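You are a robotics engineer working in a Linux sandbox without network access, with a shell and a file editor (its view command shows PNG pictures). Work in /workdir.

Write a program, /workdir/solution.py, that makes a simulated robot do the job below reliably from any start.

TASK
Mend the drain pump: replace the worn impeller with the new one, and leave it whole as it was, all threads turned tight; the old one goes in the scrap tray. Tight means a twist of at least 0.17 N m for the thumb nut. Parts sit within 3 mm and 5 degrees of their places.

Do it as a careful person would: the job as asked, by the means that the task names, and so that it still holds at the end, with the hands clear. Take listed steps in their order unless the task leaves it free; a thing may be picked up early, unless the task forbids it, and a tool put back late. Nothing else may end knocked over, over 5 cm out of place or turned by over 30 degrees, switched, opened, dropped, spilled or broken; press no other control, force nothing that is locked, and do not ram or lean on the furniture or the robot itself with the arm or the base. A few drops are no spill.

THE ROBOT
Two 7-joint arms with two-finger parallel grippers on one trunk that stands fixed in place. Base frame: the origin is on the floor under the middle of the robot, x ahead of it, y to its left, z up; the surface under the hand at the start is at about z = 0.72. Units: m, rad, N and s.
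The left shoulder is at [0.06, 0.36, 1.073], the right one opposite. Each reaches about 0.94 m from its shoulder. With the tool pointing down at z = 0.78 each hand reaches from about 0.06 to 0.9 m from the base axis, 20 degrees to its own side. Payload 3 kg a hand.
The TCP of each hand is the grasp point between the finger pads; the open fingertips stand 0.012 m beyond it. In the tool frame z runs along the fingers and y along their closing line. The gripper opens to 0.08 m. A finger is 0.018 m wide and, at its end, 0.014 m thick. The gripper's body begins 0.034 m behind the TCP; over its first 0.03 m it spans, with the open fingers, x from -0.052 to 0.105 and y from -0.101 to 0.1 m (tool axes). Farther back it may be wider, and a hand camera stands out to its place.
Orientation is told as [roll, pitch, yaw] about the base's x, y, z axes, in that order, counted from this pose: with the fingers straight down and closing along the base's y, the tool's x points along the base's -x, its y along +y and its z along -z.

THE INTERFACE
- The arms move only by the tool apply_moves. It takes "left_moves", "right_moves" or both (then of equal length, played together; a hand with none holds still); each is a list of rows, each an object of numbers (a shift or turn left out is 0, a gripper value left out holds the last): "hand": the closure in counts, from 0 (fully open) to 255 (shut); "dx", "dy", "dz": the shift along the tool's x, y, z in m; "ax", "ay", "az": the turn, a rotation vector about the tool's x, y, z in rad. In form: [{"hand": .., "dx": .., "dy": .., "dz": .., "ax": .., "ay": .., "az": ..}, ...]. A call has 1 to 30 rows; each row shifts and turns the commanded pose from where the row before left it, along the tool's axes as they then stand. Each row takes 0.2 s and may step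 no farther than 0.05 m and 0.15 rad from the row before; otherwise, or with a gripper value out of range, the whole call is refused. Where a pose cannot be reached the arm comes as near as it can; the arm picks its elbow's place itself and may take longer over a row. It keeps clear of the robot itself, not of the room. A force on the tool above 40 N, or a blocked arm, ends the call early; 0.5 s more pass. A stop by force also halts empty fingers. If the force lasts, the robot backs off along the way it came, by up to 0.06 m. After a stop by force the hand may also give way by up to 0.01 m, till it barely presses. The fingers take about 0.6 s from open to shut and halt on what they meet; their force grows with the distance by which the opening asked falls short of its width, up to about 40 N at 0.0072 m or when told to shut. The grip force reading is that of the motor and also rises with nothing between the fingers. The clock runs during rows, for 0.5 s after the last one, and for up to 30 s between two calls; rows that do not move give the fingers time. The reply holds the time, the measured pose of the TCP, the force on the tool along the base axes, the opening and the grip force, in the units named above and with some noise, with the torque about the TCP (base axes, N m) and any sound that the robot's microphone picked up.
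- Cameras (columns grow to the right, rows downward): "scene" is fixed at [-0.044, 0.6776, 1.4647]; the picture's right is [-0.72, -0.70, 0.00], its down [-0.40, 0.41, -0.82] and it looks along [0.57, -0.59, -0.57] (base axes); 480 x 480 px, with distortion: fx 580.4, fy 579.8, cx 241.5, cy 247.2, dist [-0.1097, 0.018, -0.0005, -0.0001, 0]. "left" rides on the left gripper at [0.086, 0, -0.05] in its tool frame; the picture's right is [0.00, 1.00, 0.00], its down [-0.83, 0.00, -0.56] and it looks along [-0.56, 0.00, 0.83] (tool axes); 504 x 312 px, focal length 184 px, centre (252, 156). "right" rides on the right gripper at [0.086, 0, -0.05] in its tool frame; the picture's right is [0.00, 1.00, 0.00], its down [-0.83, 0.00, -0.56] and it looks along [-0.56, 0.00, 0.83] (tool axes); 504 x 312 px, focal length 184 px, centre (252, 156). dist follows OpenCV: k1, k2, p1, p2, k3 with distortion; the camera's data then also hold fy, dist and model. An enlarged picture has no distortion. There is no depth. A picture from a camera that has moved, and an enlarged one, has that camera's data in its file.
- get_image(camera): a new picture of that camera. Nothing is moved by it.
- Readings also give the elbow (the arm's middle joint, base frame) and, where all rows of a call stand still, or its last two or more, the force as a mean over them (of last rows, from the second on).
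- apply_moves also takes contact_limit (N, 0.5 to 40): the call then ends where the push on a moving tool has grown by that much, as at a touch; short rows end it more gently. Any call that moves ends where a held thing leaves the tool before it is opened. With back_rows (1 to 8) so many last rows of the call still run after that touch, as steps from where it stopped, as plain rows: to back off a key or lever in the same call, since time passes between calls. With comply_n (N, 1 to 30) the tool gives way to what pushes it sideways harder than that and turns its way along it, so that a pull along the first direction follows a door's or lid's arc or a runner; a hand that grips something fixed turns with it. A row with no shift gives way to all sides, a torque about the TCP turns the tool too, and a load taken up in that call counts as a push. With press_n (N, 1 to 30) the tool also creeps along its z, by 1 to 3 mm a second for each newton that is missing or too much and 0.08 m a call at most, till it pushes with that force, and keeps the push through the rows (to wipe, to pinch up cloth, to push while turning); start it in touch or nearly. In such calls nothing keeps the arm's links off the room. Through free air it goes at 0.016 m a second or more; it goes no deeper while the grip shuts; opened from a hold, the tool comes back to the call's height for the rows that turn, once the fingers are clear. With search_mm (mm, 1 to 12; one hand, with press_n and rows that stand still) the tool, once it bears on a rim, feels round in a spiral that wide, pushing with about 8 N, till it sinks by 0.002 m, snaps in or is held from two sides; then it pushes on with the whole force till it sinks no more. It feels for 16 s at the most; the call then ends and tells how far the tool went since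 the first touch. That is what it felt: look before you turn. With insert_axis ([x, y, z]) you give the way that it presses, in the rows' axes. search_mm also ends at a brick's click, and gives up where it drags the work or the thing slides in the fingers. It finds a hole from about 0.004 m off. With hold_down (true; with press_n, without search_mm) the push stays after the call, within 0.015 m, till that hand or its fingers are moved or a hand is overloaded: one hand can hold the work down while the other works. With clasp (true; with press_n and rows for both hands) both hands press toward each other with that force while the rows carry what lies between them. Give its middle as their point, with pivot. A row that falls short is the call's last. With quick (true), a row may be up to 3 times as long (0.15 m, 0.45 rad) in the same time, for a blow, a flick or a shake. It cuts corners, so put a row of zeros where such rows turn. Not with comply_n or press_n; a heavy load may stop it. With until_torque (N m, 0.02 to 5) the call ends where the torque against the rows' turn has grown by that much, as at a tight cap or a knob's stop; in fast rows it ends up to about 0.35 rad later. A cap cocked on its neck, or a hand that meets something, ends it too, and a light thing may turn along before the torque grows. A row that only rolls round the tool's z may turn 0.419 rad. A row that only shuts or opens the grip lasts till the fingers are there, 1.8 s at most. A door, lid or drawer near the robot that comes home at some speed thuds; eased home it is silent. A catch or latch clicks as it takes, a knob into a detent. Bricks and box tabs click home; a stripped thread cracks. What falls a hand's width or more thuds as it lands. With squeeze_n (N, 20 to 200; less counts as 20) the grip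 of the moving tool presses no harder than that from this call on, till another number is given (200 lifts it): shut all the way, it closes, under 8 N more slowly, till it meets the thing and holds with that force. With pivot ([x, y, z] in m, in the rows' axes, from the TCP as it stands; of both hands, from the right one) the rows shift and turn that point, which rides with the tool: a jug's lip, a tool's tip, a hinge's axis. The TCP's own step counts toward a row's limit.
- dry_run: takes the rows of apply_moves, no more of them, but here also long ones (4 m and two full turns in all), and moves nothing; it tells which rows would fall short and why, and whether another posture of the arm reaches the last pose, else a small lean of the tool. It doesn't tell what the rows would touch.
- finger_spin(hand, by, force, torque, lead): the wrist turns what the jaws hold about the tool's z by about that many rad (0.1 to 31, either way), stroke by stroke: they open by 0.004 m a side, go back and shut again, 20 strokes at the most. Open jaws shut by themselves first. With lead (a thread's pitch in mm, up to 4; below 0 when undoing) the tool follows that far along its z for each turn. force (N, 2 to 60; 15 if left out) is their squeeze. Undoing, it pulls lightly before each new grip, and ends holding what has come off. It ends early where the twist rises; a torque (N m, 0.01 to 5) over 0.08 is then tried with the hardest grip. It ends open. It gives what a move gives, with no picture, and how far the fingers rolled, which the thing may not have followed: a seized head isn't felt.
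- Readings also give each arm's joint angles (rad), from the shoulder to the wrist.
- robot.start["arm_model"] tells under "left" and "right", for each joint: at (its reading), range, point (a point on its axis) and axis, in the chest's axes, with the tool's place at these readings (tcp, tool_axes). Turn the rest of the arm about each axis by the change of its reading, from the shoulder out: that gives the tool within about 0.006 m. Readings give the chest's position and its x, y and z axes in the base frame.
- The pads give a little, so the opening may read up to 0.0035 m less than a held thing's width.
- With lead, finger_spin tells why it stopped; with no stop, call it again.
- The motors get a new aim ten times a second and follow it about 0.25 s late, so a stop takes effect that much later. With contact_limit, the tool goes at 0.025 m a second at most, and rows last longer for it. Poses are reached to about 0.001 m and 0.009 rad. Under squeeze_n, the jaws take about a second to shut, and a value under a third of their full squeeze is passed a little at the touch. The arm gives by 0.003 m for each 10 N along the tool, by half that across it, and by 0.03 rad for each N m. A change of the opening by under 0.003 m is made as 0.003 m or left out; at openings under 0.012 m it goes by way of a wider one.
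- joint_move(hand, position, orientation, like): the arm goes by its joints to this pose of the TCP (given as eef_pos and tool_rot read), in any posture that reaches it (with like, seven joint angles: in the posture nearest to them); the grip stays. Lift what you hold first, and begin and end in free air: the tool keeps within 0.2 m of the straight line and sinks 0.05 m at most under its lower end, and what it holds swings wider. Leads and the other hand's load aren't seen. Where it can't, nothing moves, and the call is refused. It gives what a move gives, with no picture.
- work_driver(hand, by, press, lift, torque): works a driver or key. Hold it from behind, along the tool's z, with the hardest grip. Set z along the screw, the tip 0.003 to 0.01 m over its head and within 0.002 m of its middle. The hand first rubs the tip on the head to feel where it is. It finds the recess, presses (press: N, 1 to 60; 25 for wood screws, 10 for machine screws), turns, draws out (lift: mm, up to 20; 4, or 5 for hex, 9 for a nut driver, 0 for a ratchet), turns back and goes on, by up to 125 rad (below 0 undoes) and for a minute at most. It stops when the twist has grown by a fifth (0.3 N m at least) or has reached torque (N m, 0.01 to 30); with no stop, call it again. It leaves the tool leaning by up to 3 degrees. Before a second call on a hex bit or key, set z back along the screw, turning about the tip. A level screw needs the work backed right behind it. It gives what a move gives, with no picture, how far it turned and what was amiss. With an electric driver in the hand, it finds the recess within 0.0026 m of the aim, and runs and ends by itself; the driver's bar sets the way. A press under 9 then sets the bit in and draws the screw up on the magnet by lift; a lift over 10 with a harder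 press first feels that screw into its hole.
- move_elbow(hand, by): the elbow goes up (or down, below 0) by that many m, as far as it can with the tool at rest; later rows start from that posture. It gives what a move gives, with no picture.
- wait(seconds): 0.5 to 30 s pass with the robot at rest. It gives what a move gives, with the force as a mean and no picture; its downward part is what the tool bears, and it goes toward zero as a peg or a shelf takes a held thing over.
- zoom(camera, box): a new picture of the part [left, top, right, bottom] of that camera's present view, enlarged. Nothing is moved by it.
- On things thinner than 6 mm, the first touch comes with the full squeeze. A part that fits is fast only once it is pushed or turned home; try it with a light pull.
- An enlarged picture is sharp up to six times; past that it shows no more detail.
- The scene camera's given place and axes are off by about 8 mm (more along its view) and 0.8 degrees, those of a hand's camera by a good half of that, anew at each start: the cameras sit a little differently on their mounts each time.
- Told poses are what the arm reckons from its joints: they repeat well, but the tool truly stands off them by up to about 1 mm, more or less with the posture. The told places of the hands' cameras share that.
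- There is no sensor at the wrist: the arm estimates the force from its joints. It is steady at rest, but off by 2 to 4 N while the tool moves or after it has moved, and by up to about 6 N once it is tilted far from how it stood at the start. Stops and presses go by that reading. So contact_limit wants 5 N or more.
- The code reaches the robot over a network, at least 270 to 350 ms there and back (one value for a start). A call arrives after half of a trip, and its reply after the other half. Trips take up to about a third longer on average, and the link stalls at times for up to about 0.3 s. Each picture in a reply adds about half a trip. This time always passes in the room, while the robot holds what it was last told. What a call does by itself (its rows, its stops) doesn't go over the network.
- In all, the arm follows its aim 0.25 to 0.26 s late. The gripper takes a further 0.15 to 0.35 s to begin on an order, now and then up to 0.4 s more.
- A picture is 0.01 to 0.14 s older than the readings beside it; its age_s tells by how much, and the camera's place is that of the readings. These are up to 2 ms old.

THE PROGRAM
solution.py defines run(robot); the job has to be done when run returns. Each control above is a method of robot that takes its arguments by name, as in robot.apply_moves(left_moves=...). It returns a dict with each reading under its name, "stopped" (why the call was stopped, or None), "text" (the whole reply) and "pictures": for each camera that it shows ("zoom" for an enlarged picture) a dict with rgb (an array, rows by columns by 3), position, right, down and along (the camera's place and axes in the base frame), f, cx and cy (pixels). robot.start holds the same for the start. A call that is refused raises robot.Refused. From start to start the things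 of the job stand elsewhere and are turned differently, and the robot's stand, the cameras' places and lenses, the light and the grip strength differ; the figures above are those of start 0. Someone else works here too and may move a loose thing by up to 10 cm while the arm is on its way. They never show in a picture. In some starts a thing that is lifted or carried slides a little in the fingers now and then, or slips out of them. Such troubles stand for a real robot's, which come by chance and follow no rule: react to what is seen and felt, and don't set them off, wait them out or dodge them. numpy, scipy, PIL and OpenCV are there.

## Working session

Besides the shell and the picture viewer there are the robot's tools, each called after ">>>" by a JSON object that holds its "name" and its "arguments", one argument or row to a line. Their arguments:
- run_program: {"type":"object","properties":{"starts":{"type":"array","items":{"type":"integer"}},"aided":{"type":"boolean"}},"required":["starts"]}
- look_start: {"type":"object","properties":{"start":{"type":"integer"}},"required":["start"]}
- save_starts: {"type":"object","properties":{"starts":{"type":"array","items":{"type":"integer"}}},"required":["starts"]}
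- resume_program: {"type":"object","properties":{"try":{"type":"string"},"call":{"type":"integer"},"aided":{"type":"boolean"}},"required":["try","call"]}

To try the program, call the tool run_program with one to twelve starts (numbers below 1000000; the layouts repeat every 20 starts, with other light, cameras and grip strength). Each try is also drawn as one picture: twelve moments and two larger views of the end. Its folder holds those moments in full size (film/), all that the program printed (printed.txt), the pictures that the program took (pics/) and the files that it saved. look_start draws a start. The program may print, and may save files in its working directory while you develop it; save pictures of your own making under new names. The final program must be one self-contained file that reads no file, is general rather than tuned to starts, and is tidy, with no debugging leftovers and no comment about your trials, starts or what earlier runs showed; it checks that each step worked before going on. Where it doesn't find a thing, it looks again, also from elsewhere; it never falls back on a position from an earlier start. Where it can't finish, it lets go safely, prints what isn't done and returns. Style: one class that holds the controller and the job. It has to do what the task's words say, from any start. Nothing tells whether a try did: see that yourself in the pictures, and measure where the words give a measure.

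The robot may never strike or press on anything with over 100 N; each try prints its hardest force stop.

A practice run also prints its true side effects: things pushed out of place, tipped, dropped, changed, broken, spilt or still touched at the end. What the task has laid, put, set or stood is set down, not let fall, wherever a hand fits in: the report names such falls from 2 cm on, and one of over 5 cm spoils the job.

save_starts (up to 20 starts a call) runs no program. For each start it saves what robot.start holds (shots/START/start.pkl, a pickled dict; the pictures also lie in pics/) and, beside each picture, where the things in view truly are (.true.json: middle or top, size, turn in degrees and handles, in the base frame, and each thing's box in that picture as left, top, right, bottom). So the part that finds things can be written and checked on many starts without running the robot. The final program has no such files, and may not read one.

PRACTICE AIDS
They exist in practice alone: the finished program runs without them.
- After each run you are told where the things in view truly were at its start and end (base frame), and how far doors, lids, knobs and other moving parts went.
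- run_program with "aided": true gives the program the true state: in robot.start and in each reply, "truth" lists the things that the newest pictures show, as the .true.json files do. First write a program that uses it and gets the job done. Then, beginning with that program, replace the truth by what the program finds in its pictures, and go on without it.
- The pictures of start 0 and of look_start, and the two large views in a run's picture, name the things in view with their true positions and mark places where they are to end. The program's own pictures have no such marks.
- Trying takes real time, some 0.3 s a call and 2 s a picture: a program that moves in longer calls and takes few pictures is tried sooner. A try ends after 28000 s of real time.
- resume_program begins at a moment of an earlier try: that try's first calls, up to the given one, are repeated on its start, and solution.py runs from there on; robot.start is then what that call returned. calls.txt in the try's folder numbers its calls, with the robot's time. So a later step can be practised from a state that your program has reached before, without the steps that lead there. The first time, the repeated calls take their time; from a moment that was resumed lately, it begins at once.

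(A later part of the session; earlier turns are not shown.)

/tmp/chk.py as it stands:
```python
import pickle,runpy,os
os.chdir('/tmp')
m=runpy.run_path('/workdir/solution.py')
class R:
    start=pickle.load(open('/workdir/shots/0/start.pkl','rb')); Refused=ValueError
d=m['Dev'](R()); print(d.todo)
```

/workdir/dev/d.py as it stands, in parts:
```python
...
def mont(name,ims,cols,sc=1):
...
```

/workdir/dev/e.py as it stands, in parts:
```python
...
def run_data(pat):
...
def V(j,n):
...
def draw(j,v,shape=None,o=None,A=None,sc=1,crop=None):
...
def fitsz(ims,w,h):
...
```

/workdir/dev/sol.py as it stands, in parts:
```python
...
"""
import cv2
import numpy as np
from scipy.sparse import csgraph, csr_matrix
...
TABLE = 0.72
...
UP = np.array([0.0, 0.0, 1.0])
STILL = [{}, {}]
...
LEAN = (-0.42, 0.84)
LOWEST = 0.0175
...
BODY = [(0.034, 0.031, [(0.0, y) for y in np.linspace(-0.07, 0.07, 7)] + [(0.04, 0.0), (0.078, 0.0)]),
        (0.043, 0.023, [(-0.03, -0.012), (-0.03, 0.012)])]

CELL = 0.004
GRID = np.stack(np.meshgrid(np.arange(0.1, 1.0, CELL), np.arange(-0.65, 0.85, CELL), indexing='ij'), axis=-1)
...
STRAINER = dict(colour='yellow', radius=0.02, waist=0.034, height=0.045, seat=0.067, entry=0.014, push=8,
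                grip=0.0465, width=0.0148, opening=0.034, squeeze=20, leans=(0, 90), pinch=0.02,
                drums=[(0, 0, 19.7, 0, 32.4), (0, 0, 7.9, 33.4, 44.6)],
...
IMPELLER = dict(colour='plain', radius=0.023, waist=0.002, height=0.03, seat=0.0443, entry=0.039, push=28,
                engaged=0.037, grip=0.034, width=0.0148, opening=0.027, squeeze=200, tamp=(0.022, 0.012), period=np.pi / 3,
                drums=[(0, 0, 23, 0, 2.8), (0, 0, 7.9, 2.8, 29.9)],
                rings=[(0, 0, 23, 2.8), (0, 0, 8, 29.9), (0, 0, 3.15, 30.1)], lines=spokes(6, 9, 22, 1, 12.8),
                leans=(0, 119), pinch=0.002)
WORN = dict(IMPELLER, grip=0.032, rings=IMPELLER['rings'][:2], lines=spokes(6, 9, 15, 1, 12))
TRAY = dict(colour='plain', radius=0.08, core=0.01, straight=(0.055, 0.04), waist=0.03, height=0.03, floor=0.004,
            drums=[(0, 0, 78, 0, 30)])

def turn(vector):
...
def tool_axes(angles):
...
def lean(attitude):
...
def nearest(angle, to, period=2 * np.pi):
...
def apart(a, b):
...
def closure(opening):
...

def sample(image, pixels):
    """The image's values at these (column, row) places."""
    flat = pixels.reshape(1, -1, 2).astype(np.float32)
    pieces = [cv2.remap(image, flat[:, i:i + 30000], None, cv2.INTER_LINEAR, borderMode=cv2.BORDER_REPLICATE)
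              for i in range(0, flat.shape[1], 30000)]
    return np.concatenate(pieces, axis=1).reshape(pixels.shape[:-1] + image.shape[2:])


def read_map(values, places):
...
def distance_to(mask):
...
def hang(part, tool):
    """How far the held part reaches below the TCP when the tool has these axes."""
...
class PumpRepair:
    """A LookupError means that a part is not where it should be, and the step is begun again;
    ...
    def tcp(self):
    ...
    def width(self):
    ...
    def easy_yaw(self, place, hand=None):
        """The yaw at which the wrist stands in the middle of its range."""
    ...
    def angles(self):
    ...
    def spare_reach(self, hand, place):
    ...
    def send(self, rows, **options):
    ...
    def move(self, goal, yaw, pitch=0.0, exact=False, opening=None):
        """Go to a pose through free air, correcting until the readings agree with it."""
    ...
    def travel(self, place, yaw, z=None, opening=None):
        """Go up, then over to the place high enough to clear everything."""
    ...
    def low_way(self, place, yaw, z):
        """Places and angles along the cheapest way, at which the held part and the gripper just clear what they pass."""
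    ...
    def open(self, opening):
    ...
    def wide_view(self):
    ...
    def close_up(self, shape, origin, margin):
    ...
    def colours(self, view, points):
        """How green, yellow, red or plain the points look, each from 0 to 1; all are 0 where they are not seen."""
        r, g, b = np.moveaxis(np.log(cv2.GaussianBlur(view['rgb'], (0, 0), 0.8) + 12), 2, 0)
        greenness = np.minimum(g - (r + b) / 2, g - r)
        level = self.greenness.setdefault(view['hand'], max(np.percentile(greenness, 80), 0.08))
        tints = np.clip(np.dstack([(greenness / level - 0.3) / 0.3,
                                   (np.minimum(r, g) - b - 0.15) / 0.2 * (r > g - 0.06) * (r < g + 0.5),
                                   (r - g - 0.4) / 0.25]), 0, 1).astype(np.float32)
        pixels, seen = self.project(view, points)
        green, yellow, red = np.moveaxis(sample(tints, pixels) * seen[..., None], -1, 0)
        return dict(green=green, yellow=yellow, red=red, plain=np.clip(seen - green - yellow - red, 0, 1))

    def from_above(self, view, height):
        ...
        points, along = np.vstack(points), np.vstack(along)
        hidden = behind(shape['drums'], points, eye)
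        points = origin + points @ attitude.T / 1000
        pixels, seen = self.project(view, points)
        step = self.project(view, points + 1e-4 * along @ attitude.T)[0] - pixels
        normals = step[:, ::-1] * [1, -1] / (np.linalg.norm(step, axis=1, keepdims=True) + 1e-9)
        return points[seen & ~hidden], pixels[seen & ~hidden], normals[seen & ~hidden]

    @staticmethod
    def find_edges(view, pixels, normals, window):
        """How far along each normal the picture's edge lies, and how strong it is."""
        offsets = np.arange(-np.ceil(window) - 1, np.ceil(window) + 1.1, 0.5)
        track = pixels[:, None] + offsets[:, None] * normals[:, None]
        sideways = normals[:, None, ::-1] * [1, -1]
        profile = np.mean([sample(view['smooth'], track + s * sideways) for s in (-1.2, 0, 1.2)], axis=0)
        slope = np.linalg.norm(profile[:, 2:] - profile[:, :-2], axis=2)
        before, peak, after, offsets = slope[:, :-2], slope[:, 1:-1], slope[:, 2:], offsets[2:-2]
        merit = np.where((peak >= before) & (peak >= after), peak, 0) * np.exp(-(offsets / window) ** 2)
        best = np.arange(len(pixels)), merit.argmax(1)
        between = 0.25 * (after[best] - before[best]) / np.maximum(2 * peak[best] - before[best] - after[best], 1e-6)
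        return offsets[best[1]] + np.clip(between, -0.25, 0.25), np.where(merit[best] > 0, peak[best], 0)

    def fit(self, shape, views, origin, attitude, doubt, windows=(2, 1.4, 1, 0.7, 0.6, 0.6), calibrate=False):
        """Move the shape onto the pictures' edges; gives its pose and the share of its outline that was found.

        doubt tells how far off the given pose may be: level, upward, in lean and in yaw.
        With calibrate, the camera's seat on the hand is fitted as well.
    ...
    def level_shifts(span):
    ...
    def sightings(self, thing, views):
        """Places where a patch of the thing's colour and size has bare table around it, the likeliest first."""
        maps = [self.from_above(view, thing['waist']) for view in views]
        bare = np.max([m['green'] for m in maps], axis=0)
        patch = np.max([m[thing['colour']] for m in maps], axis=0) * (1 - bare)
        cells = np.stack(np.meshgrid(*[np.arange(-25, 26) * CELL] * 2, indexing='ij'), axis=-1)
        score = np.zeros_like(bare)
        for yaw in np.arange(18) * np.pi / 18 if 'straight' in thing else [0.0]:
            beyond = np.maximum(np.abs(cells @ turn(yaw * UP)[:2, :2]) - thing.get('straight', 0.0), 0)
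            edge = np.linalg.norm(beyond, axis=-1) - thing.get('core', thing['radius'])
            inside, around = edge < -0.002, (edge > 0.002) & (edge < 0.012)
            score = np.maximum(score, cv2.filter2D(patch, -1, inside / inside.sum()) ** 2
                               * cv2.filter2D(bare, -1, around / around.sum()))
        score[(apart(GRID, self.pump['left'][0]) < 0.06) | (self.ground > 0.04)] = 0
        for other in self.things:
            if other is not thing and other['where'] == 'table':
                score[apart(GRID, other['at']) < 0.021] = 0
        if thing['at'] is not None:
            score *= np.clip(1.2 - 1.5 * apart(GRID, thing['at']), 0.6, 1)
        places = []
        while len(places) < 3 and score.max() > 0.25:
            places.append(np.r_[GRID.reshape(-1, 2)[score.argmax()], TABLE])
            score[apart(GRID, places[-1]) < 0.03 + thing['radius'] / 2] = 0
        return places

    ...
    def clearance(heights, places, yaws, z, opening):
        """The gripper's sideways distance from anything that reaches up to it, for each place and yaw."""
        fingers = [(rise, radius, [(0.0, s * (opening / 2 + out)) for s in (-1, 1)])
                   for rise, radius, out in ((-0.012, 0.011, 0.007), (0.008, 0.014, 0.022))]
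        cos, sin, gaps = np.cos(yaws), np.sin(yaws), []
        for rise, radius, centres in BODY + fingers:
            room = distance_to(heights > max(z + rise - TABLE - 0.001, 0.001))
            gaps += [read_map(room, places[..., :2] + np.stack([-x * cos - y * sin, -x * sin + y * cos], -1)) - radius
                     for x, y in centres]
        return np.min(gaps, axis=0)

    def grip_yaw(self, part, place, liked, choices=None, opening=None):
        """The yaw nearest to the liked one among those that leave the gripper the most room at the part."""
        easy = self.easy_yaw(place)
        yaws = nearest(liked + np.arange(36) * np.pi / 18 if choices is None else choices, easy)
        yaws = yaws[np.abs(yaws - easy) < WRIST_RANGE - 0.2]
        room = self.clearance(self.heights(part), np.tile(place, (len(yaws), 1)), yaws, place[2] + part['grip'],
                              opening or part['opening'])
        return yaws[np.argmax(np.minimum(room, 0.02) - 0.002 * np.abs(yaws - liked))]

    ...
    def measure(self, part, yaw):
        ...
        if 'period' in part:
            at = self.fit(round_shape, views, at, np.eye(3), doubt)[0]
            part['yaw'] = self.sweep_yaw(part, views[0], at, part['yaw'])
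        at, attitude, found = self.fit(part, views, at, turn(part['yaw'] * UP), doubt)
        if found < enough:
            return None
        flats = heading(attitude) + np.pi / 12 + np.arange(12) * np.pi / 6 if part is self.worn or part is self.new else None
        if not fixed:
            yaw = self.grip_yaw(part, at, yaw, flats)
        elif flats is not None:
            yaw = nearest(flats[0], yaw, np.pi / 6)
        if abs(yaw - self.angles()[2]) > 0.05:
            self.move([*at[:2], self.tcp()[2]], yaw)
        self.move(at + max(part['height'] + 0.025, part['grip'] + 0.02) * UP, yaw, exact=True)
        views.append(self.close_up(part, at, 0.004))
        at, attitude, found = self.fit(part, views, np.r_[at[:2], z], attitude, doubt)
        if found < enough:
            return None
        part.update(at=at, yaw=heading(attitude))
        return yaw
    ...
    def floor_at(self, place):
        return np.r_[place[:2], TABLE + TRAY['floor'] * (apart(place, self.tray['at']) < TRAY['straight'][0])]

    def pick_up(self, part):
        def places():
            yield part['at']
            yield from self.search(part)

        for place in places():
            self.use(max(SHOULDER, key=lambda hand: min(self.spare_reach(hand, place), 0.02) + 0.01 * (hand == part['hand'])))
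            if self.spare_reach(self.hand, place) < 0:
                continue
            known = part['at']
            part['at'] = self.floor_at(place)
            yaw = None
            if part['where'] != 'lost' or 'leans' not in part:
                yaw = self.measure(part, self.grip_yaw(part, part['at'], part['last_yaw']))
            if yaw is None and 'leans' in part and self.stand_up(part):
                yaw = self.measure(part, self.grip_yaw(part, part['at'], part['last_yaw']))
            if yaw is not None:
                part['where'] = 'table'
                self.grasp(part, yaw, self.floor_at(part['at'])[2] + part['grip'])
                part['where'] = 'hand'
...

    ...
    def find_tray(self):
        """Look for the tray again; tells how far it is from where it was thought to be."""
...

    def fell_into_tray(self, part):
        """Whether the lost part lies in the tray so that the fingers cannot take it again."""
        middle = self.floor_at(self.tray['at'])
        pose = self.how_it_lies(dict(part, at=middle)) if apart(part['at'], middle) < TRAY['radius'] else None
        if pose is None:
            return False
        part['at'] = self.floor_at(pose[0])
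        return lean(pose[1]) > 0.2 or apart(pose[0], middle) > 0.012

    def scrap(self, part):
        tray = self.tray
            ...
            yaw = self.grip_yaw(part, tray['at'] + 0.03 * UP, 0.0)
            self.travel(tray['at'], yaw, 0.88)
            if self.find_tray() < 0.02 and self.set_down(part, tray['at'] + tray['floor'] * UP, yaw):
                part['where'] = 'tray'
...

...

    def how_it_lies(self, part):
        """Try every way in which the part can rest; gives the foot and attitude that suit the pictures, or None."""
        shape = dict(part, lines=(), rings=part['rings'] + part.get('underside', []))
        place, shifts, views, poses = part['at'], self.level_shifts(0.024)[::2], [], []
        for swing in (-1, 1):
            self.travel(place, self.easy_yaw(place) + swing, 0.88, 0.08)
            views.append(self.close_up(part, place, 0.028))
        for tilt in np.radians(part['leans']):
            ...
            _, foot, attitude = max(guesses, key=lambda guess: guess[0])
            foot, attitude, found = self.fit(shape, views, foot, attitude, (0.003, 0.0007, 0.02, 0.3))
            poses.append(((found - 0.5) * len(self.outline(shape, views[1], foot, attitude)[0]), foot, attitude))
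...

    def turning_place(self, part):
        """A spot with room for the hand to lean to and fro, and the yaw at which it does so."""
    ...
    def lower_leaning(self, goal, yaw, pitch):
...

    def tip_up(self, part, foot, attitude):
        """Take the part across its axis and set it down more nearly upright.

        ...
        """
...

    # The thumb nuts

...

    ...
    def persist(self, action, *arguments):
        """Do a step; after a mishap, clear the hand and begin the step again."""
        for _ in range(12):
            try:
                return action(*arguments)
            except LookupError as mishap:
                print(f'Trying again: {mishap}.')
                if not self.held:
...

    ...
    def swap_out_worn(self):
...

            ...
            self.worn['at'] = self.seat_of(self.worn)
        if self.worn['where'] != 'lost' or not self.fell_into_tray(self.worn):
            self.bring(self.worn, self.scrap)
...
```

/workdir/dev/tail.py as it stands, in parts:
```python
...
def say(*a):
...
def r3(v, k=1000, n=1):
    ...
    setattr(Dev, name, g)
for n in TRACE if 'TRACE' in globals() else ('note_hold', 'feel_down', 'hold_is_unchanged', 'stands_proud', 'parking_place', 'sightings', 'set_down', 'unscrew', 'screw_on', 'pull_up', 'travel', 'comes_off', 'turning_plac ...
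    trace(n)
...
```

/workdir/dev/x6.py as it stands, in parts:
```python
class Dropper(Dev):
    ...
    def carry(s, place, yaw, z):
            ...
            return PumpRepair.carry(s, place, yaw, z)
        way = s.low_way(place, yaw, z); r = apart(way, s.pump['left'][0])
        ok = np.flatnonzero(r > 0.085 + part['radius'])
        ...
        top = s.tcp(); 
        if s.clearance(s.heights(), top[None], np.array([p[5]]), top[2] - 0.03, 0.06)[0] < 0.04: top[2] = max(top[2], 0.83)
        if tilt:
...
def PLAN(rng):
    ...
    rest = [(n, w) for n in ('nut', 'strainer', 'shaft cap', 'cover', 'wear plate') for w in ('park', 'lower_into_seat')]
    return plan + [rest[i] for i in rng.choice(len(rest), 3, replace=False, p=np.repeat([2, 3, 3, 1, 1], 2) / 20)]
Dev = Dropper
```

>>> {"name": "run_program", "arguments": {
  "starts": [0],
  "aided": true
}}

```text
start 0: the program ran to its end; ended at 251 s after 331 calls; force stops 0; side effects: pump leaflet is still touched; picture: runs/048_start0/film.png
truly, at the start (base frame, m): new impeller middle [0.424, -0.059, 0.735], turned -13.0 degrees; grey pump cover middle [0.405, 0.13, 0.822], turned -90.0 degrees; thumb nut middle [0.45, 0.13, 0.801], turned -90.0 degrees; thumb nut middle [0.36, 0.182, 0.801], turned -90.0 degrees; thumb nut middle [0.36, 0.078, 0.801], turned -90.0 degrees; scrap tray top [0.289, -0.008, 0.724], turned -2.0 degrees; pump leaflet middle [0.597, 0.064, 0.853], turned -88.0 degrees; scrap tray middle [0.289, -0.008, 0.735], turned -2.0 degrees
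truly, at the end (base frame, m): new impeller middle [0.424, -0.059, 0.735], turned -13.0 degrees; grey pump cover middle [0.405, 0.13, 0.822], turned -90.0 degrees; thumb nut middle [0.45, 0.13, 0.801], turned -90.0 degrees; thumb nut middle [0.36, 0.182, 0.801], turned -90.0 degrees; thumb nut middle [0.36, 0.078, 0.801], turned -90.0 degrees; scrap tray top [0.289, -0.008, 0.724], turned -2.0 degrees; pump leaflet middle [0.701, 0.079, 0.853], turned -86.0 degrees; scrap tray middle [0.289, -0.008, 0.735], turned -2.0 degrees
every row is in reach ['stopped', 'text', 'every row is in reach', 'truth', 'pictures']
0.33 -0.42  . . . . . . . . . . . . .
0.33  0.45  X . . . . . . . . . . . .
0.33  0.65  X . . . . . . . . . . . .
0.33  0.84  X . . . . . . . . . . . .
0.4 -0.42  . . . . . . . . . . . . .
0.4  0.45  . . . . . . . . . . . . .
0.4  0.65  . . . . . . . . . . . . .
0.4  0.84  X . . . . X X . . . . . .
0.5 -0.42  . . . . . . . . . . . X X
0.5  0.45  . . . . . . . . . . . . .
0.5  0.65  . . . X X . . . . . . . .
0.5  0.84  X . . X X . . . . . . . .
0.6 -0.42  . . . . . . . . . . . X X
0.6  0.45  . . . . . . . . . . . . .
0.6  0.65  . . . . . . X X X . . . .
0.6  0.84  . . . . . X X X X X . . .
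left hand would fall short: row 1, 2 (row 1: joint 1 at its end (1 is at the shoulder); short by 0.103 m and 0.698 rad; no clear posture reaches the last pose from here) ['stopped', 'text', 'left hand would fall short', 'truth', 'pictures']
0.7 -0.42  X X X . . . . . . . . . X
0.7  0.45  . . . . X X X X X X X . .
0.7  0.65  . . . . X X X X X X X . .
0.7  0.84  . . . X X X X X X X X X .
```

```bash
cd /workdir/dev; cp sol.py sol_v10.py; python3 - <<'E'
s=open('sol.py').read()
def rep(a,b,n=1):
    global s
    assert s.count(a)==n,(a,s.count(a)); s=s.replace(a,b)
rep("""        (0.043, 0.023, [(-0.03, -0.012), (-0.03, 0.012)])]
""","""        (0.043, 0.023, [(-0.03, -0.012), (-0.03, 0.012)])]
WRIST = [(0.1, 0.06, [(0.0, 0.0), (0.05, 0.0)]), (0.15, 0.06, [(0.0, 0.0)]), (0.2, 0.06, [(0.0, 0.0)])]
""")
rep("leans=(0, 90), pinch=0.02","leans=(0, 90, 135), pinch=0.02")
rep("leans=(0, 119), pinch=0.002","leans=(0, 112, 125), pinch=0.002")
rep("WORN = dict(IMPELLER, grip","WORN = dict(IMPELLER, colour='brown', grip")
rep('''def sample(image, pixels):''','''def gripper(opening):
    """The body's discs and those of the fingers."""
    return BODY + [(rise, radius, [(0.0, side * (opening / 2 + out)) for side in (-1, 1)])
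                   for rise, radius, out in ((-0.012, 0.011, 0.007), (0.008, 0.014, 0.022))]


def sample(image, pixels):''')
rep("""        fingers = [(rise, radius, [(0.0, s * (opening / 2 + out)) for s in (-1, 1)])
                   for rise, radius, out in ((-0.012, 0.011, 0.007), (0.008, 0.014, 0.022))]
""","")
rep("in BODY + fingers:","in gripper(opening):")
rep('''    def grip_yaw(self''','''    @staticmethod
    def headroom(heights, place, yaw, pitch, opening):
        """How far the gripper, which may lean, stays above the things that stand under it."""
        disc = np.array([(r * np.cos(a), r * np.sin(a), 0) for r in (0.5, 1) for a in np.arange(48) * np.pi / 24])
        points = np.vstack([(x, y, -rise) + radius * disc
                            for rise, radius, centres in gripper(opening) + WRIST for x, y in centres])
        points = place + points @ tool_axes([0, pitch, yaw]).T
        under = read_map(heights, points)
        return np.min(points[:, 2] - TABLE - under, where=under > 0.001, initial=0.02)

    def grip_yaw(self''')
rep('''"""How green, yellow, red or plain the points look, each''','''"""How much of each colour the points show, each''')
rep("""                                   (r - g - 0.4) / 0.25]), 0, 1).astype(np.float32)""",
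"""                                   (r - g - 0.4) / 0.25,
                                   (r - b - 0.12) / 0.15 * (r > g)]), 0, 1).astype(np.float32)""")
rep("""        green, yellow, red = np.moveaxis(sample(tints, pixels) * seen[..., None], -1, 0)
        return dict(green=green, yellow=yellow, red=red, plain=np.clip(seen - green - yellow - red, 0, 1))""",
"""        green, yellow, red, brown = np.moveaxis(sample(tints, pixels) * seen[..., None], -1, 0)
        return dict(green=green, yellow=yellow, red=red, brown=brown, plain=np.clip(seen - green - yellow - red, 0, 1))""")
rep("""            yaw = self.grip_yaw(part, at, yaw, flats)
""","""            yaw = self.grip_yaw(part, at, yaw, flats)
            if self.headroom(self.heights(part), at + part['grip'] * UP, yaw, 0.0, part['opening']) < 0:
                return None
""")
rep("""            if self.spare_reach(self.hand, place) < 0:
                continue
""","""            if self.spare_reach(self.hand, place) < -0.03 or place[1] > self.leftmost:
                continue
""")
a=s.index("    def fell_into_tray"); b=s.index("    def scrap(self")
s=s[:a]+'''    def fell_into_tray(self, part):
        if part['where'] != 'lost' or apart(part['at'], self.tray['at']) > TRAY['radius']:
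            return False
        self.travel(self.tray['at'], self.angles()[2], 0.94, 0.08)
        colour = self.from_above(self.wide_view(), part['height'] / 3)[part['colour']]
        return colour[apart(GRID, self.tray['at']) < 0.042].sum() * CELL ** 2 > 1.1 * part['radius'] ** 2

'''+s[b:]
rep("if self.worn['where'] != 'lost' or not self.fell_into_tray(self.worn):","if not self.fell_into_tray(self.worn):")
rep("self.travel(tray['at'], yaw, 0.88)\n            if self.find_tray()","self.travel(tray['at'], yaw, 0.802)\n            if self.find_tray()")
rep("(0.003, 0.0007, 0.02, 0.3))","(0.003, 0.0007, 0.03, 0.3))")
a=s.index("    def tip_up(self"); b=s.index("    # The thumb nuts")
s=s[:a]+'''    def way_in(self, part, goal, opening):
        """The yaw and the least lean at which the fingers get down to a part that lies close to other things."""
        heights, easy = cv2.dilate(self.heights(part), np.ones((3, 3))), self.easy_yaw(goal)
        for pitch in (0.0, LEAN[0], 0.45, 0.65, LEAN[1]):
            rooms = [(self.headroom(heights, goal, yaw, pitch, opening), yaw) for yaw in easy + np.linspace(-2.2, 2.2, 23)]
            for room, yaw in sorted(rooms, reverse=True):
                rows = self.rows([goal + 0.14 * UP] * 2 + [goal], [(0, 0, easy), (0, 0, yaw), (0, pitch, yaw)])
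                if room > 0.002 and 'every row is in reach' in self.robot.dry_run(**{self.hand + '_moves': rows})['text']:
                    return yaw, pitch
        raise RuntimeError(f"the fingers cannot get at the {part['name']}")

    def tip_up(self, part, foot, attitude):
        """Take the part across its axis and set it down more nearly upright.

        That needs its top toward the camera; a part that can only be taken the other way is set down turned round,
        and one that leaves the hand too little room is only brought into the open.
        """
        tilt, pinch = lean(attitude), foot + part['pinch'] * attitude[:, 2]
        place, facing = self.turning_place(part)
        goal, opening = np.r_[pinch[:2], max(pinch[2], part['at'][2] + LOWEST)], 2 * part['radius'] + 0.014
        yaws = np.arctan2(-attitude[1, 2], -attitude[0, 2]) + np.array([0, np.pi]) if tilt < 2.9 else None
        yaw = self.grip_yaw(part, goal - part['grip'] * UP, facing if yaws is None else yaws[0], yaws, opening)
        pitch = LEAN[0] if tilt > 1.2 and apart(goal, place) < 0.03 and abs(yaw - facing) < 0.5 else 0.0
        cramped = tilt < 0.2 or self.headroom(cv2.dilate(self.heights(part), np.ones((3, 3))), goal, yaw, pitch, opening) < 0.002
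        if cramped:
            yaw, pitch = self.way_in(part, goal, opening)
        self.travel(goal, yaw, 0.88, opening)
        self.lower_leaning(goal, yaw, pitch)
        self.send([{'hand': 255}] + STILL, squeeze_n=min(part['squeeze'], 30))
        if self.width() < part['width'] - 0.004 or not cramped and abs(self.width() - 2 * part['radius']) > 0.004:
            self.open(opening)
            self.move(goal + 0.1 * UP, yaw, pitch)
            raise LookupError(f"the fallen {part['name']} is not between the fingers")
        tool = tool_axes(self.angles())
        part.update(offset=tool.T @ (foot - self.tcp()), attitude=tool.T @ attitude)
        self.held = part
        self.move(goal + (0.08 if cramped else 0.04) * UP, yaw, pitch)
        if not cramped:
            pitch = min(np.linspace(0, LEAN[1], 22), key=lambda pitch: lean(tool_axes([0, pitch, 0]) @ part['attitude']))
        if not pitch:
            easy = self.easy_yaw(place)
            facing = np.clip(nearest(facing + np.pi, easy), easy - 2.4, easy + 2.4)
        self.travel(place, facing)
        tool = tool_axes([0, pitch, facing])
        self.lower_leaning(place + max(hang(part, tool) + 0.001, LOWEST) * UP, facing, pitch)
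        part['at'] = self.floor_at(self.tcp() + tool @ (part['offset'] + part['attitude'][:, 2] * part['height'] / 2))
        self.open(opening)
        self.move(place + 0.1 * UP, facing, pitch, opening=0.08)

    def stand_up(self, part):
        """See that the part stands on its foot with room around it; tells whether it was found at all."""
        for attempt in range(8):
            pose = self.how_it_lies(part)
            if pose is None and not attempt:
                return False
            if pose is None:
                break
            part.update(where='lost', at=self.floor_at(pose[0] + pose[1][:, 2] * part['height'] / 2))
            grip, yaw = part['at'] + part['grip'] * UP, self.grip_yaw(part, part['at'], 0.0)
            if lean(pose[1]) < 0.2 and self.headroom(cv2.dilate(self.heights(part), np.ones((3, 3))), grip, yaw, 0.0, part['opening']) > 0.002:
                return True
            self.tip_up(part, *pose)
        raise LookupError(f"the {part['name']} is not back on its foot")

'''+s[b:]
open('sol.py','w').write(s)
E
cat > t6.py <<'E'
from e import *
J=run_data('047_start*')
for name,pairs in (('047_start43',[(74,75),(82,83),(90,91)]),('047_start55',[(71,72),(79,80),(87,88)]),('047_start40',[(62,63),(70,71),(78,79)])):
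    j=J[name]; j.things=j.T; w=j.T[-3]; w['colour']='brown'; w['where']='lost'; j.new=j.T[-2]
    for n,v in j.V.items():
        if v['f']<200 and n>55 and n<95 and j.V.get(n+1,{'f':999})['f']<200:
            print(name,n,[p[:2].round(3).tolist() for p in j.sightings(w,[V(j,n),V(j,n+1)])])
J=run_data('041_start*')
for name,j in J.items():
    t=j.T[-1]['at']; o=[]
    for n,v in j.V.items():
        if v['f']<200 and apart(v['tcp'],t)<0.03:
            c=j.from_above(V(j,n),0.01)['brown']; o.append((n,round(v['tcp'][2],2),round(v['width'],3),round(c[apart(GRID,t)<0.042].sum()*CELL**2/0.023**2,2)))
    n=[n for n,v in j.V.items() if v['f']<200][:8]
    print(name,o,[round(j.from_above(V(j,k),0.01)['brown'][apart(GRID,t)<0.042].sum()*CELL**2/0.023**2,2) for k in n])
E
python3 t6.py
```

```text
047_start43 56 [[0.488, 0.23]]
047_start43 74 [[0.368, -0.182], [0.508, 0.29]]
047_start43 82 [[0.368, -0.186], [0.516, 0.266]]
047_start43 90 [[0.372, -0.182], [0.516, 0.298]]
047_start55 71 [[0.544, -0.21]]
047_start55 79 [[0.396, -0.042], [0.548, -0.214]]
047_start55 87 [[0.548, -0.198], [0.388, 0.002]]
047_start40 62 [[0.316, -0.17], [0.216, 0.162]]
047_start40 70 [[0.316, -0.178], [0.216, 0.154]]
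047_start40 78 [[0.22, 0.166], [0.336, -0.15]]
047_start40 86 [[0.304, -0.17]]
047_start40 94 [[0.32, -0.198], [0.216, 0.158]]
041_start22 [(46, np.float64(0.88), 0.015, np.float32(0.01)), (47, np.float64(0.9), 0.027, np.float32(2.98))] [np.float32(0.0), np.float32(0.0), np.float32(0.0), np.float32(0.0), np.float32(0.0), np.float32(0.0), np.float32(0.0), np.float32(0.0)]
041_start28 [(46, np.float64(0.88), 0.015, np.float32(1.08)), (47, np.float64(0.9), 0.027, np.float32(4.58))] [np.float32(0.0), np.float32(0.0), np.float32(0.0), np.float32(0.0), np.float32(0.0), np.float32(0.0), np.float32(0.0), np.float32(0.0)]
041_start32 [(46, np.float64(0.88), 0.015, np.float32(0.18)), (47, np.float64(0.9), 0.027, np.float32(3.49))] [np.float32(0.0), np.float32(0.0), np.float32(0.0), np.float32(0.0), np.float32(0.0), np.float32(0.0), np.float32(0.0), np.float32(0.0)]
041_start33 [(46, np.float64(0.88), 0.015, np.float32(0.05)), (47, np.float64(0.9), 0.027, np.float32(3.2))] [np.float32(0.0), np.float32(0.0), np.float32(0.0), np.float32(0.0), np.float32(0.0), np.float32(0.0), np.float32(0.0), np.float32(0.0)]
041_start34 [(46, np.float64(0.88), 0.015, np.float32(0.16)), (47, np.float64(0.9), 0.027, np.float32(3.45))] [np.float32(0.0), np.float32(0.0), np.float32(0.0), np.float32(0.0), np.float32(0.0), np.float32(0.0), np.float32(0.0), np.float32(0.0)]
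041_start35 [(46, np.float64(0.88), 0.015, np.float32(0.0)), (47, np.float64(0.9), 0.027, np.float32(2.88))] [np.float32(0.0), np.float32(0.37), np.float32(0.0), np.float32(0.0), np.float32(0.0), np.float32(0.0), np.float32(0.0), np.float32(0.0)]
041_start36 [(46, np.float64(0.88), 0.015, np.float32(1.74)), (47, np.float64(0.9), 0.026, np.float32(5.21))] [np.float32(1.54), np.float32(0.0), np.float32(0.0), np.float32(0.0), np.float32(0.0), np.float32(0.0), np.float32(0.0), np.float32(0.03)]
041_start37 [(46, np.float64(0.88), 0.015, np.float32(0.27)), (47, np.float64(0.9), 0.026, np.float32(4.17))] [np.float32(0.81), np.float32(0.0), np.float32(0.0), np.float32(0.0), np.float32(0.0), np.float32(0.0), np.float32(0.0), np.float32(0.0)]
041_start38 [(46, np.float64(0.88), 0.015, np.float32(2.6)), (47, np.float64(0.9), 0.027, np.float32(5.68))] [np.float32(0.0), np.float32(0.0), np.float32(0.0), np.float32(0.0), np.float32(0.0), np.float32(0.0), np.float32(0.0), np.float32(0.0)]
041_start39 [(46, np.float64(0.88), 0.015, np.float32(3.56)), (47, np.float64(0.9), 0.027, np.float32(5.83))] [np.float32(0.05), np.float32(0.0), np.float32(0.0), np.float32(0.0), np.float32(0.0), np.float32(0.0), np.float32(0.0), np.float32(0.0)]
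041_start6 [(61, np.float64(0.88), 0.015, np.float32(5.73)), (62, np.float64(0.9), 0.027, np.float32(8.43))] [np.float32(0.0), np.float32(0.01), np.float32(0.05), np.float32(0.0), np.float32(0.04), np.float32(0.0), np.float32(0.0), np.float32(0.0)]
041_start7 [(46, np.float64(0.88), 0.015, np.float32(0.0)), (47, np.float64(0.9), 0.026, np.float32(2.75))] [np.float32(0.0), np.float32(0.0), np.float32(0.0), np.float32(0.0), np.float32(0.0), np.float32(0.0), np.float32(0.0), np.float32(0.0)]
```

```bash
cd /workdir/dev; cat > t7.py <<'E'
from e import *
J=run_data('041_start[63][89]')|run_data('041_start6')
ims=[]
for name,j in J.items():
    t=j.T[-1]['at']
    ims+=[draw(j,V(j,n)) for n,v in j.V.items() if v['f']<200 and apart(v['tcp'],t)<0.03]
j=run_data('047_start41')['047_start41']; t=j.T[-1]['at']
ns=[n for n,v in j.V.items() if v['f']>200 and apart(v['tcp'],t)<0.04][:3]
print(ns,[[(f['o'].round(3),round(f['q'],2)) for f in j.V[n].get('fits',[])] for n in ns],t)
ims+=fitsz([draw(j,V(j,n)) for n in ns],504,312)
mont('t7',ims,3)
E
python3 t7.py
```

```text
[64, 65, 66] [[], [(array([ 0.534, -0.16 ,  0.724]), 0.11), (array([ 0.539, -0.147,  0.745]), 0.24)], []] [ 0.552 -0.146  0.72 ]
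```

View /workdir/view/t7.png

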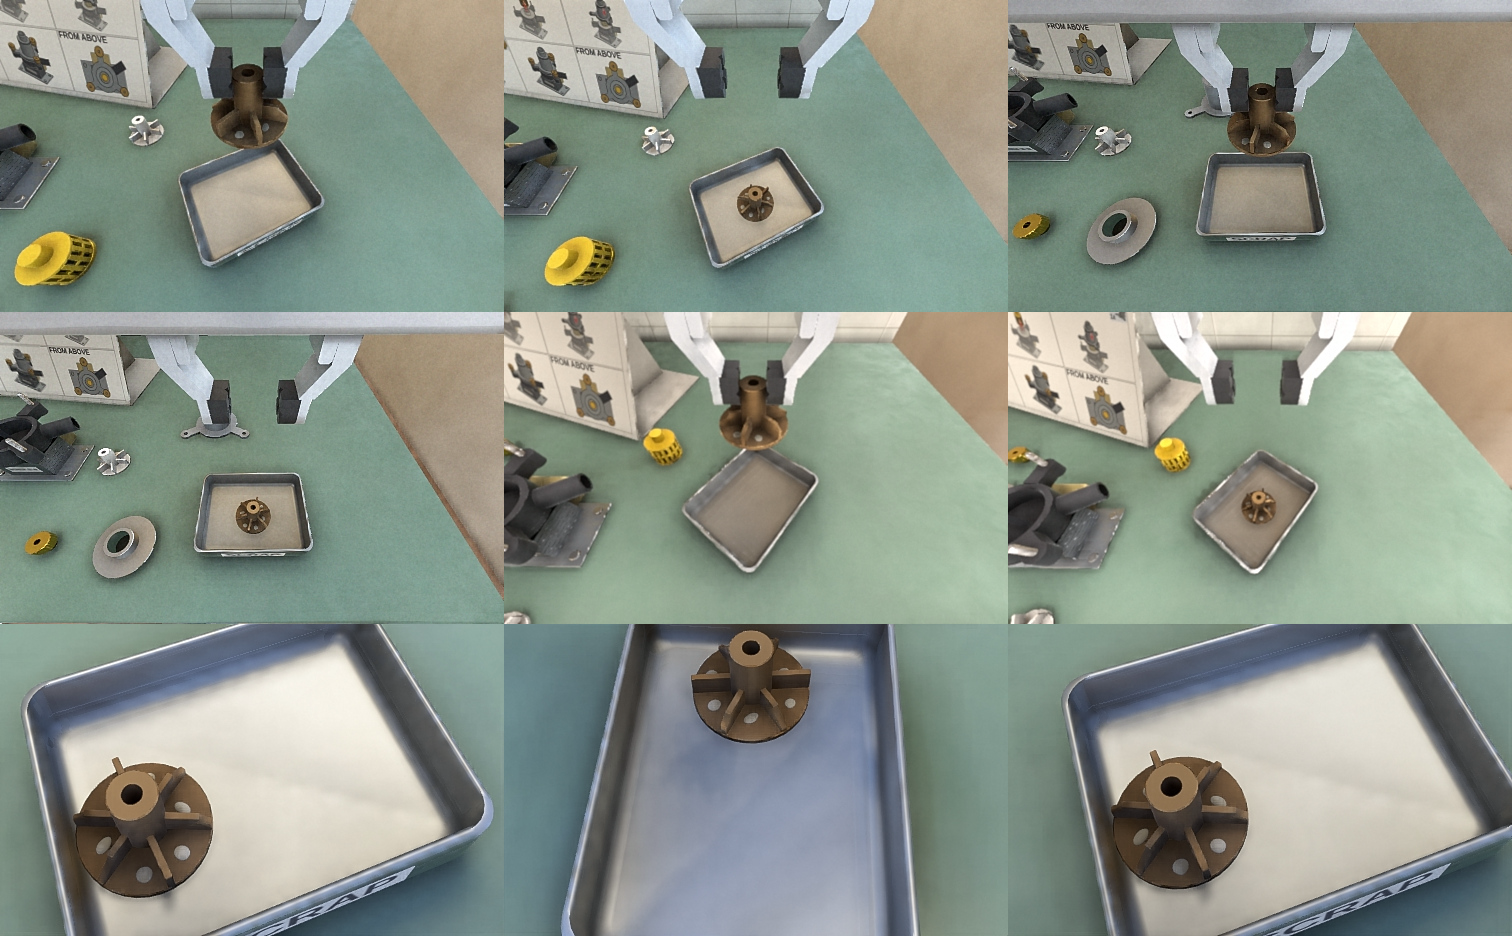

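```bash
cd /workdir/dev; python3 - <<'E'
s=open('sol.py').read()
def rep(a,b,n=1):
    global s
    assert s.count(a)==n,(a,s.count(a)); s=s.replace(a,b)
a=s.index("    def fell_into_tray"); b=s.index("    def scrap(self")
s=s[:a]+'''    def fell_into_tray(self, part):
        if part['where'] != 'lost' or apart(part['at'], self.tray['at']) > TRAY['radius'] + part['radius']:
            return False
        pose = self.how_it_lies(part, self.floor_at(self.tray['at']), 0.04)
        return pose is not None and self.floor_at(pose[0])[2] > TABLE

'''+s[b:]
rep('''        return np.r_[place[:2], TABLE + TRAY['floor'] * (apart(place, self.tray['at']) < TRAY['straight'][0])]''',
'''        offset = np.r_[place[:2] - self.tray['at'][:2], 0] @ turn(self.tray['yaw'] * UP)
        return np.r_[place[:2], TABLE + TRAY['floor'] * all(np.abs(offset[:2]) < np.add(TRAY['straight'], 0.005))]''')
rep("drums=[(0, 0, 78, 0, 30)])","drums=[(x, y, 14, 0, 30) for x in range(-54, 55, 12) for y in range(-39, 40, 13)])")
rep("def how_it_lies(self, part):","def how_it_lies(self, part, place, span=0.024):")
rep("place, shifts, views, poses = part['at'], self.level_shifts(0.024)[::2], [], []","shifts, views, poses = self.level_shifts(span)[::2], [], []")
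rep("self.close_up(part, place, 0.028))","self.close_up(part, place, span + 0.004))")
rep("pose = self.how_it_lies(part)\n","pose = self.how_it_lies(part, part['at'])\n")
# tray yaw
rep('''        """Places where a patch of the thing's colour and size has bare table around it, the likeliest first."""''',
'''        """Places where a patch of the thing's colour and size has bare table around it, the likeliest first.

        Of a thing with straight sides, the yaw is noted too.
        """''')
rep("""        score = np.zeros_like(bare)
        for yaw in np.arange(18) * np.pi / 18 if 'straight' in thing else [0.0]:
""","""        yaws, scores = np.arange(18 if 'straight' in thing else 1) * np.pi / 18, []
        for yaw in yaws:
""")
rep("""            score = np.maximum(score, cv2.filter2D(patch, -1, inside / inside.sum()) ** 2
                               * cv2.filter2D(bare, -1, around / around.sum()))
""","""            scores.append(cv2.filter2D(patch, -1, inside / inside.sum()) ** 2 * cv2.filter2D(bare, -1, around / around.sum()))
        score = np.max(scores, axis=0)
""")
rep("""        places = []
        while len(places) < 3""","""        if 'straight' in thing and score.max() > 0.25:
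            thing['yaw'] = yaws[np.argmax([each.flat[score.argmax()] for each in scores])]
        places = []
        while len(places) < 3""")
a=s.index("    @staticmethod\n    def headroom"); b=s.index("    def grip_yaw")
s=s[:a]+'''    @staticmethod
    def has_room(heights, place, yaw, pitch, opening, margin=0.004):
        """Whether the gripper, which may lean, stays clear of the things that stand under it."""
        disc = np.array([(r * np.cos(a), r * np.sin(a), 0) for r in (0.5, 1) for a in np.arange(48) * np.pi / 24])
        points = np.vstack([(x, y, margin / 2 - rise) + (radius + margin) * disc
                            for rise, radius, centres in gripper(opening) + WRIST for x, y in centres])
        points = place + points @ tool_axes([0, pitch, yaw]).T
        return np.all(read_map(heights, points) < np.maximum(points[:, 2] - TABLE, 0.006))

'''+s[b:]
rep("if self.headroom(self.heights(part), at + part['grip'] * UP, yaw, 0.0, part['opening']) < 0:","if not self.has_room(self.heights(part), at + part['grip'] * UP, yaw, 0.0, part['opening'], 0.0):")
a=s.index("        heights, easy = cv2.dilate(self.heights(part)"); b=s.index("        raise RuntimeError(f\"the fingers cannot get at")
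s=s[:a]+'''        heights, easy = self.heights(part), self.easy_yaw(goal)
        yaws = easy + np.array(sorted(np.linspace(-2.2, 2.2, 23), key=abs))
        for margin, pitch, yaw in product((0.008, 0.003), (0.0, LEAN[0], 0.45, 0.65, LEAN[1]), yaws):
            if self.has_room(heights, goal, yaw, pitch, opening, margin):
                rows = self.rows([goal + 0.14 * UP] * 2 + [goal], [(0, 0, easy), (0, 0, yaw), (0, pitch, yaw)])
                if 'every row is in reach' in self.robot.dry_run(**{self.hand + '_moves': rows})['text']:
                    return yaw, pitch
'''+s[b:]
rep("self.headroom(cv2.dilate(self.heights(part), np.ones((3, 3))), goal, yaw, pitch, opening) < 0.002","not self.has_room(self.heights(part), goal, yaw, pitch, opening)")
rep("self.headroom(cv2.dilate(self.heights(part), np.ones((3, 3))), grip, yaw, 0.0, part['opening']) > 0.002","self.has_room(self.heights(part), grip, yaw, 0.0, part['opening'])")
rep('import cv2\n','from itertools import product\n\nimport cv2\n')
rep('''        for _ in range(12):
            try:
                return action(*arguments)
            except LookupError as mishap:
''','''        mishaps = ['']
        while len(mishaps) < 12 and mishaps.count(mishaps[-1]) < 4:
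            try:
                return action(*arguments)
            except LookupError as mishap:
                mishaps.append(str(mishap))
''')
open('sol.py','w').write(s)
s=open('tail.py').read()
rep("'turning_place', 'tip_up', 'stand_up')","'turning_place', 'tip_up', 'stand_up', 'way_in', 'find_tray', 'fell_into_tray')")
open('tail.py','w').write(s)
E
cat > t8.py <<'E'
from e import *
import time
J=run_data('041_start*')
for name,j in J.items():
    j.things=[]; t=dict(sol.TRAY,at=None,yaw=0)
    vs=[V(j,n) for n,v in j.V.items() if v['f']<200][:8]
    p=j.sightings(t,vs); tr=[x for v in vs for x in v['truth'] if x['name']=='scrap tray']
    print(name,p[0].round(3),round(np.degrees(t['yaw'])),[(x.get('centre'),x['yaw'],x.get('size')) for x in tr[:2]])
j=J['041_start22']; j.things=[]; j.hand='left'; ax,yw=j.pump['left']; t0=time.time(); H=j.heights(); 
print(time.time()-t0)
for r in (0.078,0.085,0.09,0.1,0.11,0.12):
    o=''
    for a in np.radians(np.arange(0,360,15)):
        g=ax+np.array([r*np.cos(a+yw),r*np.sin(a+yw),LOWEST]); e=j.easy_yaw(g)
        for m,(k,p),y in product((0.008,0.003),enumerate((0,-0.42,0.45,0.65,0.84)),e+np.linspace(-2.2,2.2,23)):
            if j.has_room(H,g,y,p,0.031,m): o+=' '+str(k)+('' if m>0.005 else "'").ljust(1); break
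        else: o+=' X '
    print(r,o)
E
python3 t8.py
```

```text
041_start22 [0.396 0.03  0.72 ] 70 [(None, -113.0, [0.124, 0.094]), ([0.395, 0.031, 0.735], -113.0, [0.13, 0.1, 0.03])]
041_start28 [ 0.42 -0.13  0.72] 10 [(None, -167.0, [0.124, 0.094]), ([0.422, -0.13, 0.735], -167.0, [0.13, 0.1, 0.03])]
041_start32 [ 0.664 -0.25   0.72 ] 70 [(None, -108.0, [0.124, 0.094]), ([0.667, -0.25, 0.735], -108.0, [0.13, 0.1, 0.03])]
041_start33 [ 0.384 -0.234  0.72 ] 110 [(None, -73.0, [0.124, 0.094]), ([0.383, -0.233, 0.735], -73.0, [0.13, 0.1, 0.03])]
041_start34 [ 0.456 -0.218  0.72 ] 40 [(None, 39.0, [0.124, 0.094]), ([0.458, -0.217, 0.735], 39.0, [0.13, 0.1, 0.03])]
041_start35 [ 0.688 -0.102  0.72 ] 10 [(None, 12.0, [0.124, 0.094]), ([0.69, -0.1, 0.735], 12.0, [0.13, 0.1, 0.03])]
041_start36 [ 0.56  -0.106  0.72 ] 140 [(None, 141.0, [0.124, 0.094]), ([0.56, -0.105, 0.735], 141.0, [0.13, 0.1, 0.03])]
041_start37 [ 0.56  -0.102  0.72 ] 130 [(None, -51.0, [0.124, 0.094]), ([0.562, -0.102, 0.735], -51.0, [0.13, 0.1, 0.03])]
041_start38 [ 0.368 -0.186  0.72 ] 120 [(None, -64.0, [0.124, 0.094]), ([0.367, -0.185, 0.735], -64.0, [0.13, 0.1, 0.03])]
041_start39 [ 0.4   -0.154  0.72 ] 90 [(None, -89.0, [0.124, 0.094]), ([0.401, -0.153, 0.735], -89.0, [0.13, 0.1, 0.03])]
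041_start6 [ 0.48  -0.058  0.72 ] 140 [(None, 142.0, [0.124, 0.094]), ([0.478, -0.057, 0.735], 142.0, [0.13, 0.1, 0.03])]
041_start7 [ 0.604 -0.206  0.72 ] 160 [(None, -22.0, [0.124, 0.094]), ([0.603, -0.206, 0.735], -22.0, [0.13, 0.1, 0.03])]
0.026636600494384766
0.078  X  X  X  X  X  X  X  X  X  X  X  X  X  X  X  X  X  X  X  X  X  X  X  X 
0.085  X  4' 1' 4  3  4  4' X  X  X  X  4  4  4  3' X  X  X  X  X  X  X  X  4'
0.09  4' 4  3  3  2  1  3  X  X  X  1' 3  3  2  2  3' 4' 3' 3' 2' 2' 4  3' 3 
0.1  3  1  1  1  1  1  1  1  1' 1  1  1  1  1  1  1  3  3  3  2  2  2  1  3 
0.11  1  1  1  0  0  0  1  1  1  1  1  0  0  0  1  1  1  1  2  2  2  1  1  1 
0.12  1  1  0  0  0  0  0  1  1  1  0  0  0  0  0  1  1  1  2  1  1  1  0  1 
```

```bash
cd /workdir/dev; python3 - <<'E'
s=open('x6.py').read()
s=s.replace("""        way = s.low_way(place, yaw, z); r""","""        if part.get('leans') and s.rng.random() < (0.25 if 'impeller' in part['name'] else 0.6):
            for _ in range(10):
                a = s.rng.uniform(0, 6.28); g = s.pump['left'][0] + (0.083 + part['radius'] + s.rng.uniform(0, 0.008)) * np.array([np.cos(a), np.sin(a), 0]) + (part['grip'] + 0.008) * UP
                if s.spare_reach(s.hand, g) < 0.0 or read_map(distance_to(~s.free & (apart(GRID, s.pump['left'][0]) > 0.1) | (s.heights() > 0.001) & (apart(GRID, s.pump['left'][0]) > 0.08)), g[None])[0] < 0.04: continue
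                try: y, p = s.way_in(part, g, part['width'] + 0.012)
                except RuntimeError: continue
                s.todo.discard(key)
                PumpRepair.carry(s, g, y, 0.88); s.lower_leaning(g, y, p)
                s.held = None
                s.send([{'hand': closure(part['width'] + 0.012)}] + STILL * 3)
                s.move(g + 0.11 * UP, y, p); s.move(s.tcp(), y)
                say('  DROP near', key, r3(g), 'pitch %.2f' % p, '#%d' % s.calls)
                s.held = part
                s.send([{'hand': 255}] + STILL)
        way = s.low_way(place, yaw, z); r""")
s=s.replace("top[2] = max(top[2], 0.83)","top[2] = max(top[2], 0.81)").replace("size","size")
s=s.replace("len(rest), 3, replace","len(rest), 2, replace")
open('x6.py','w').write(s)
E
cat sol.py tail.py x6.py > ../solution.py; python3 /tmp/chk.py
```

```text
{('new impeller', 'lower_into_seat'), ('worn impeller', 'scrap'), ('shaft cap', 'park'), ('strainer', 'lower_into_seat')}
```

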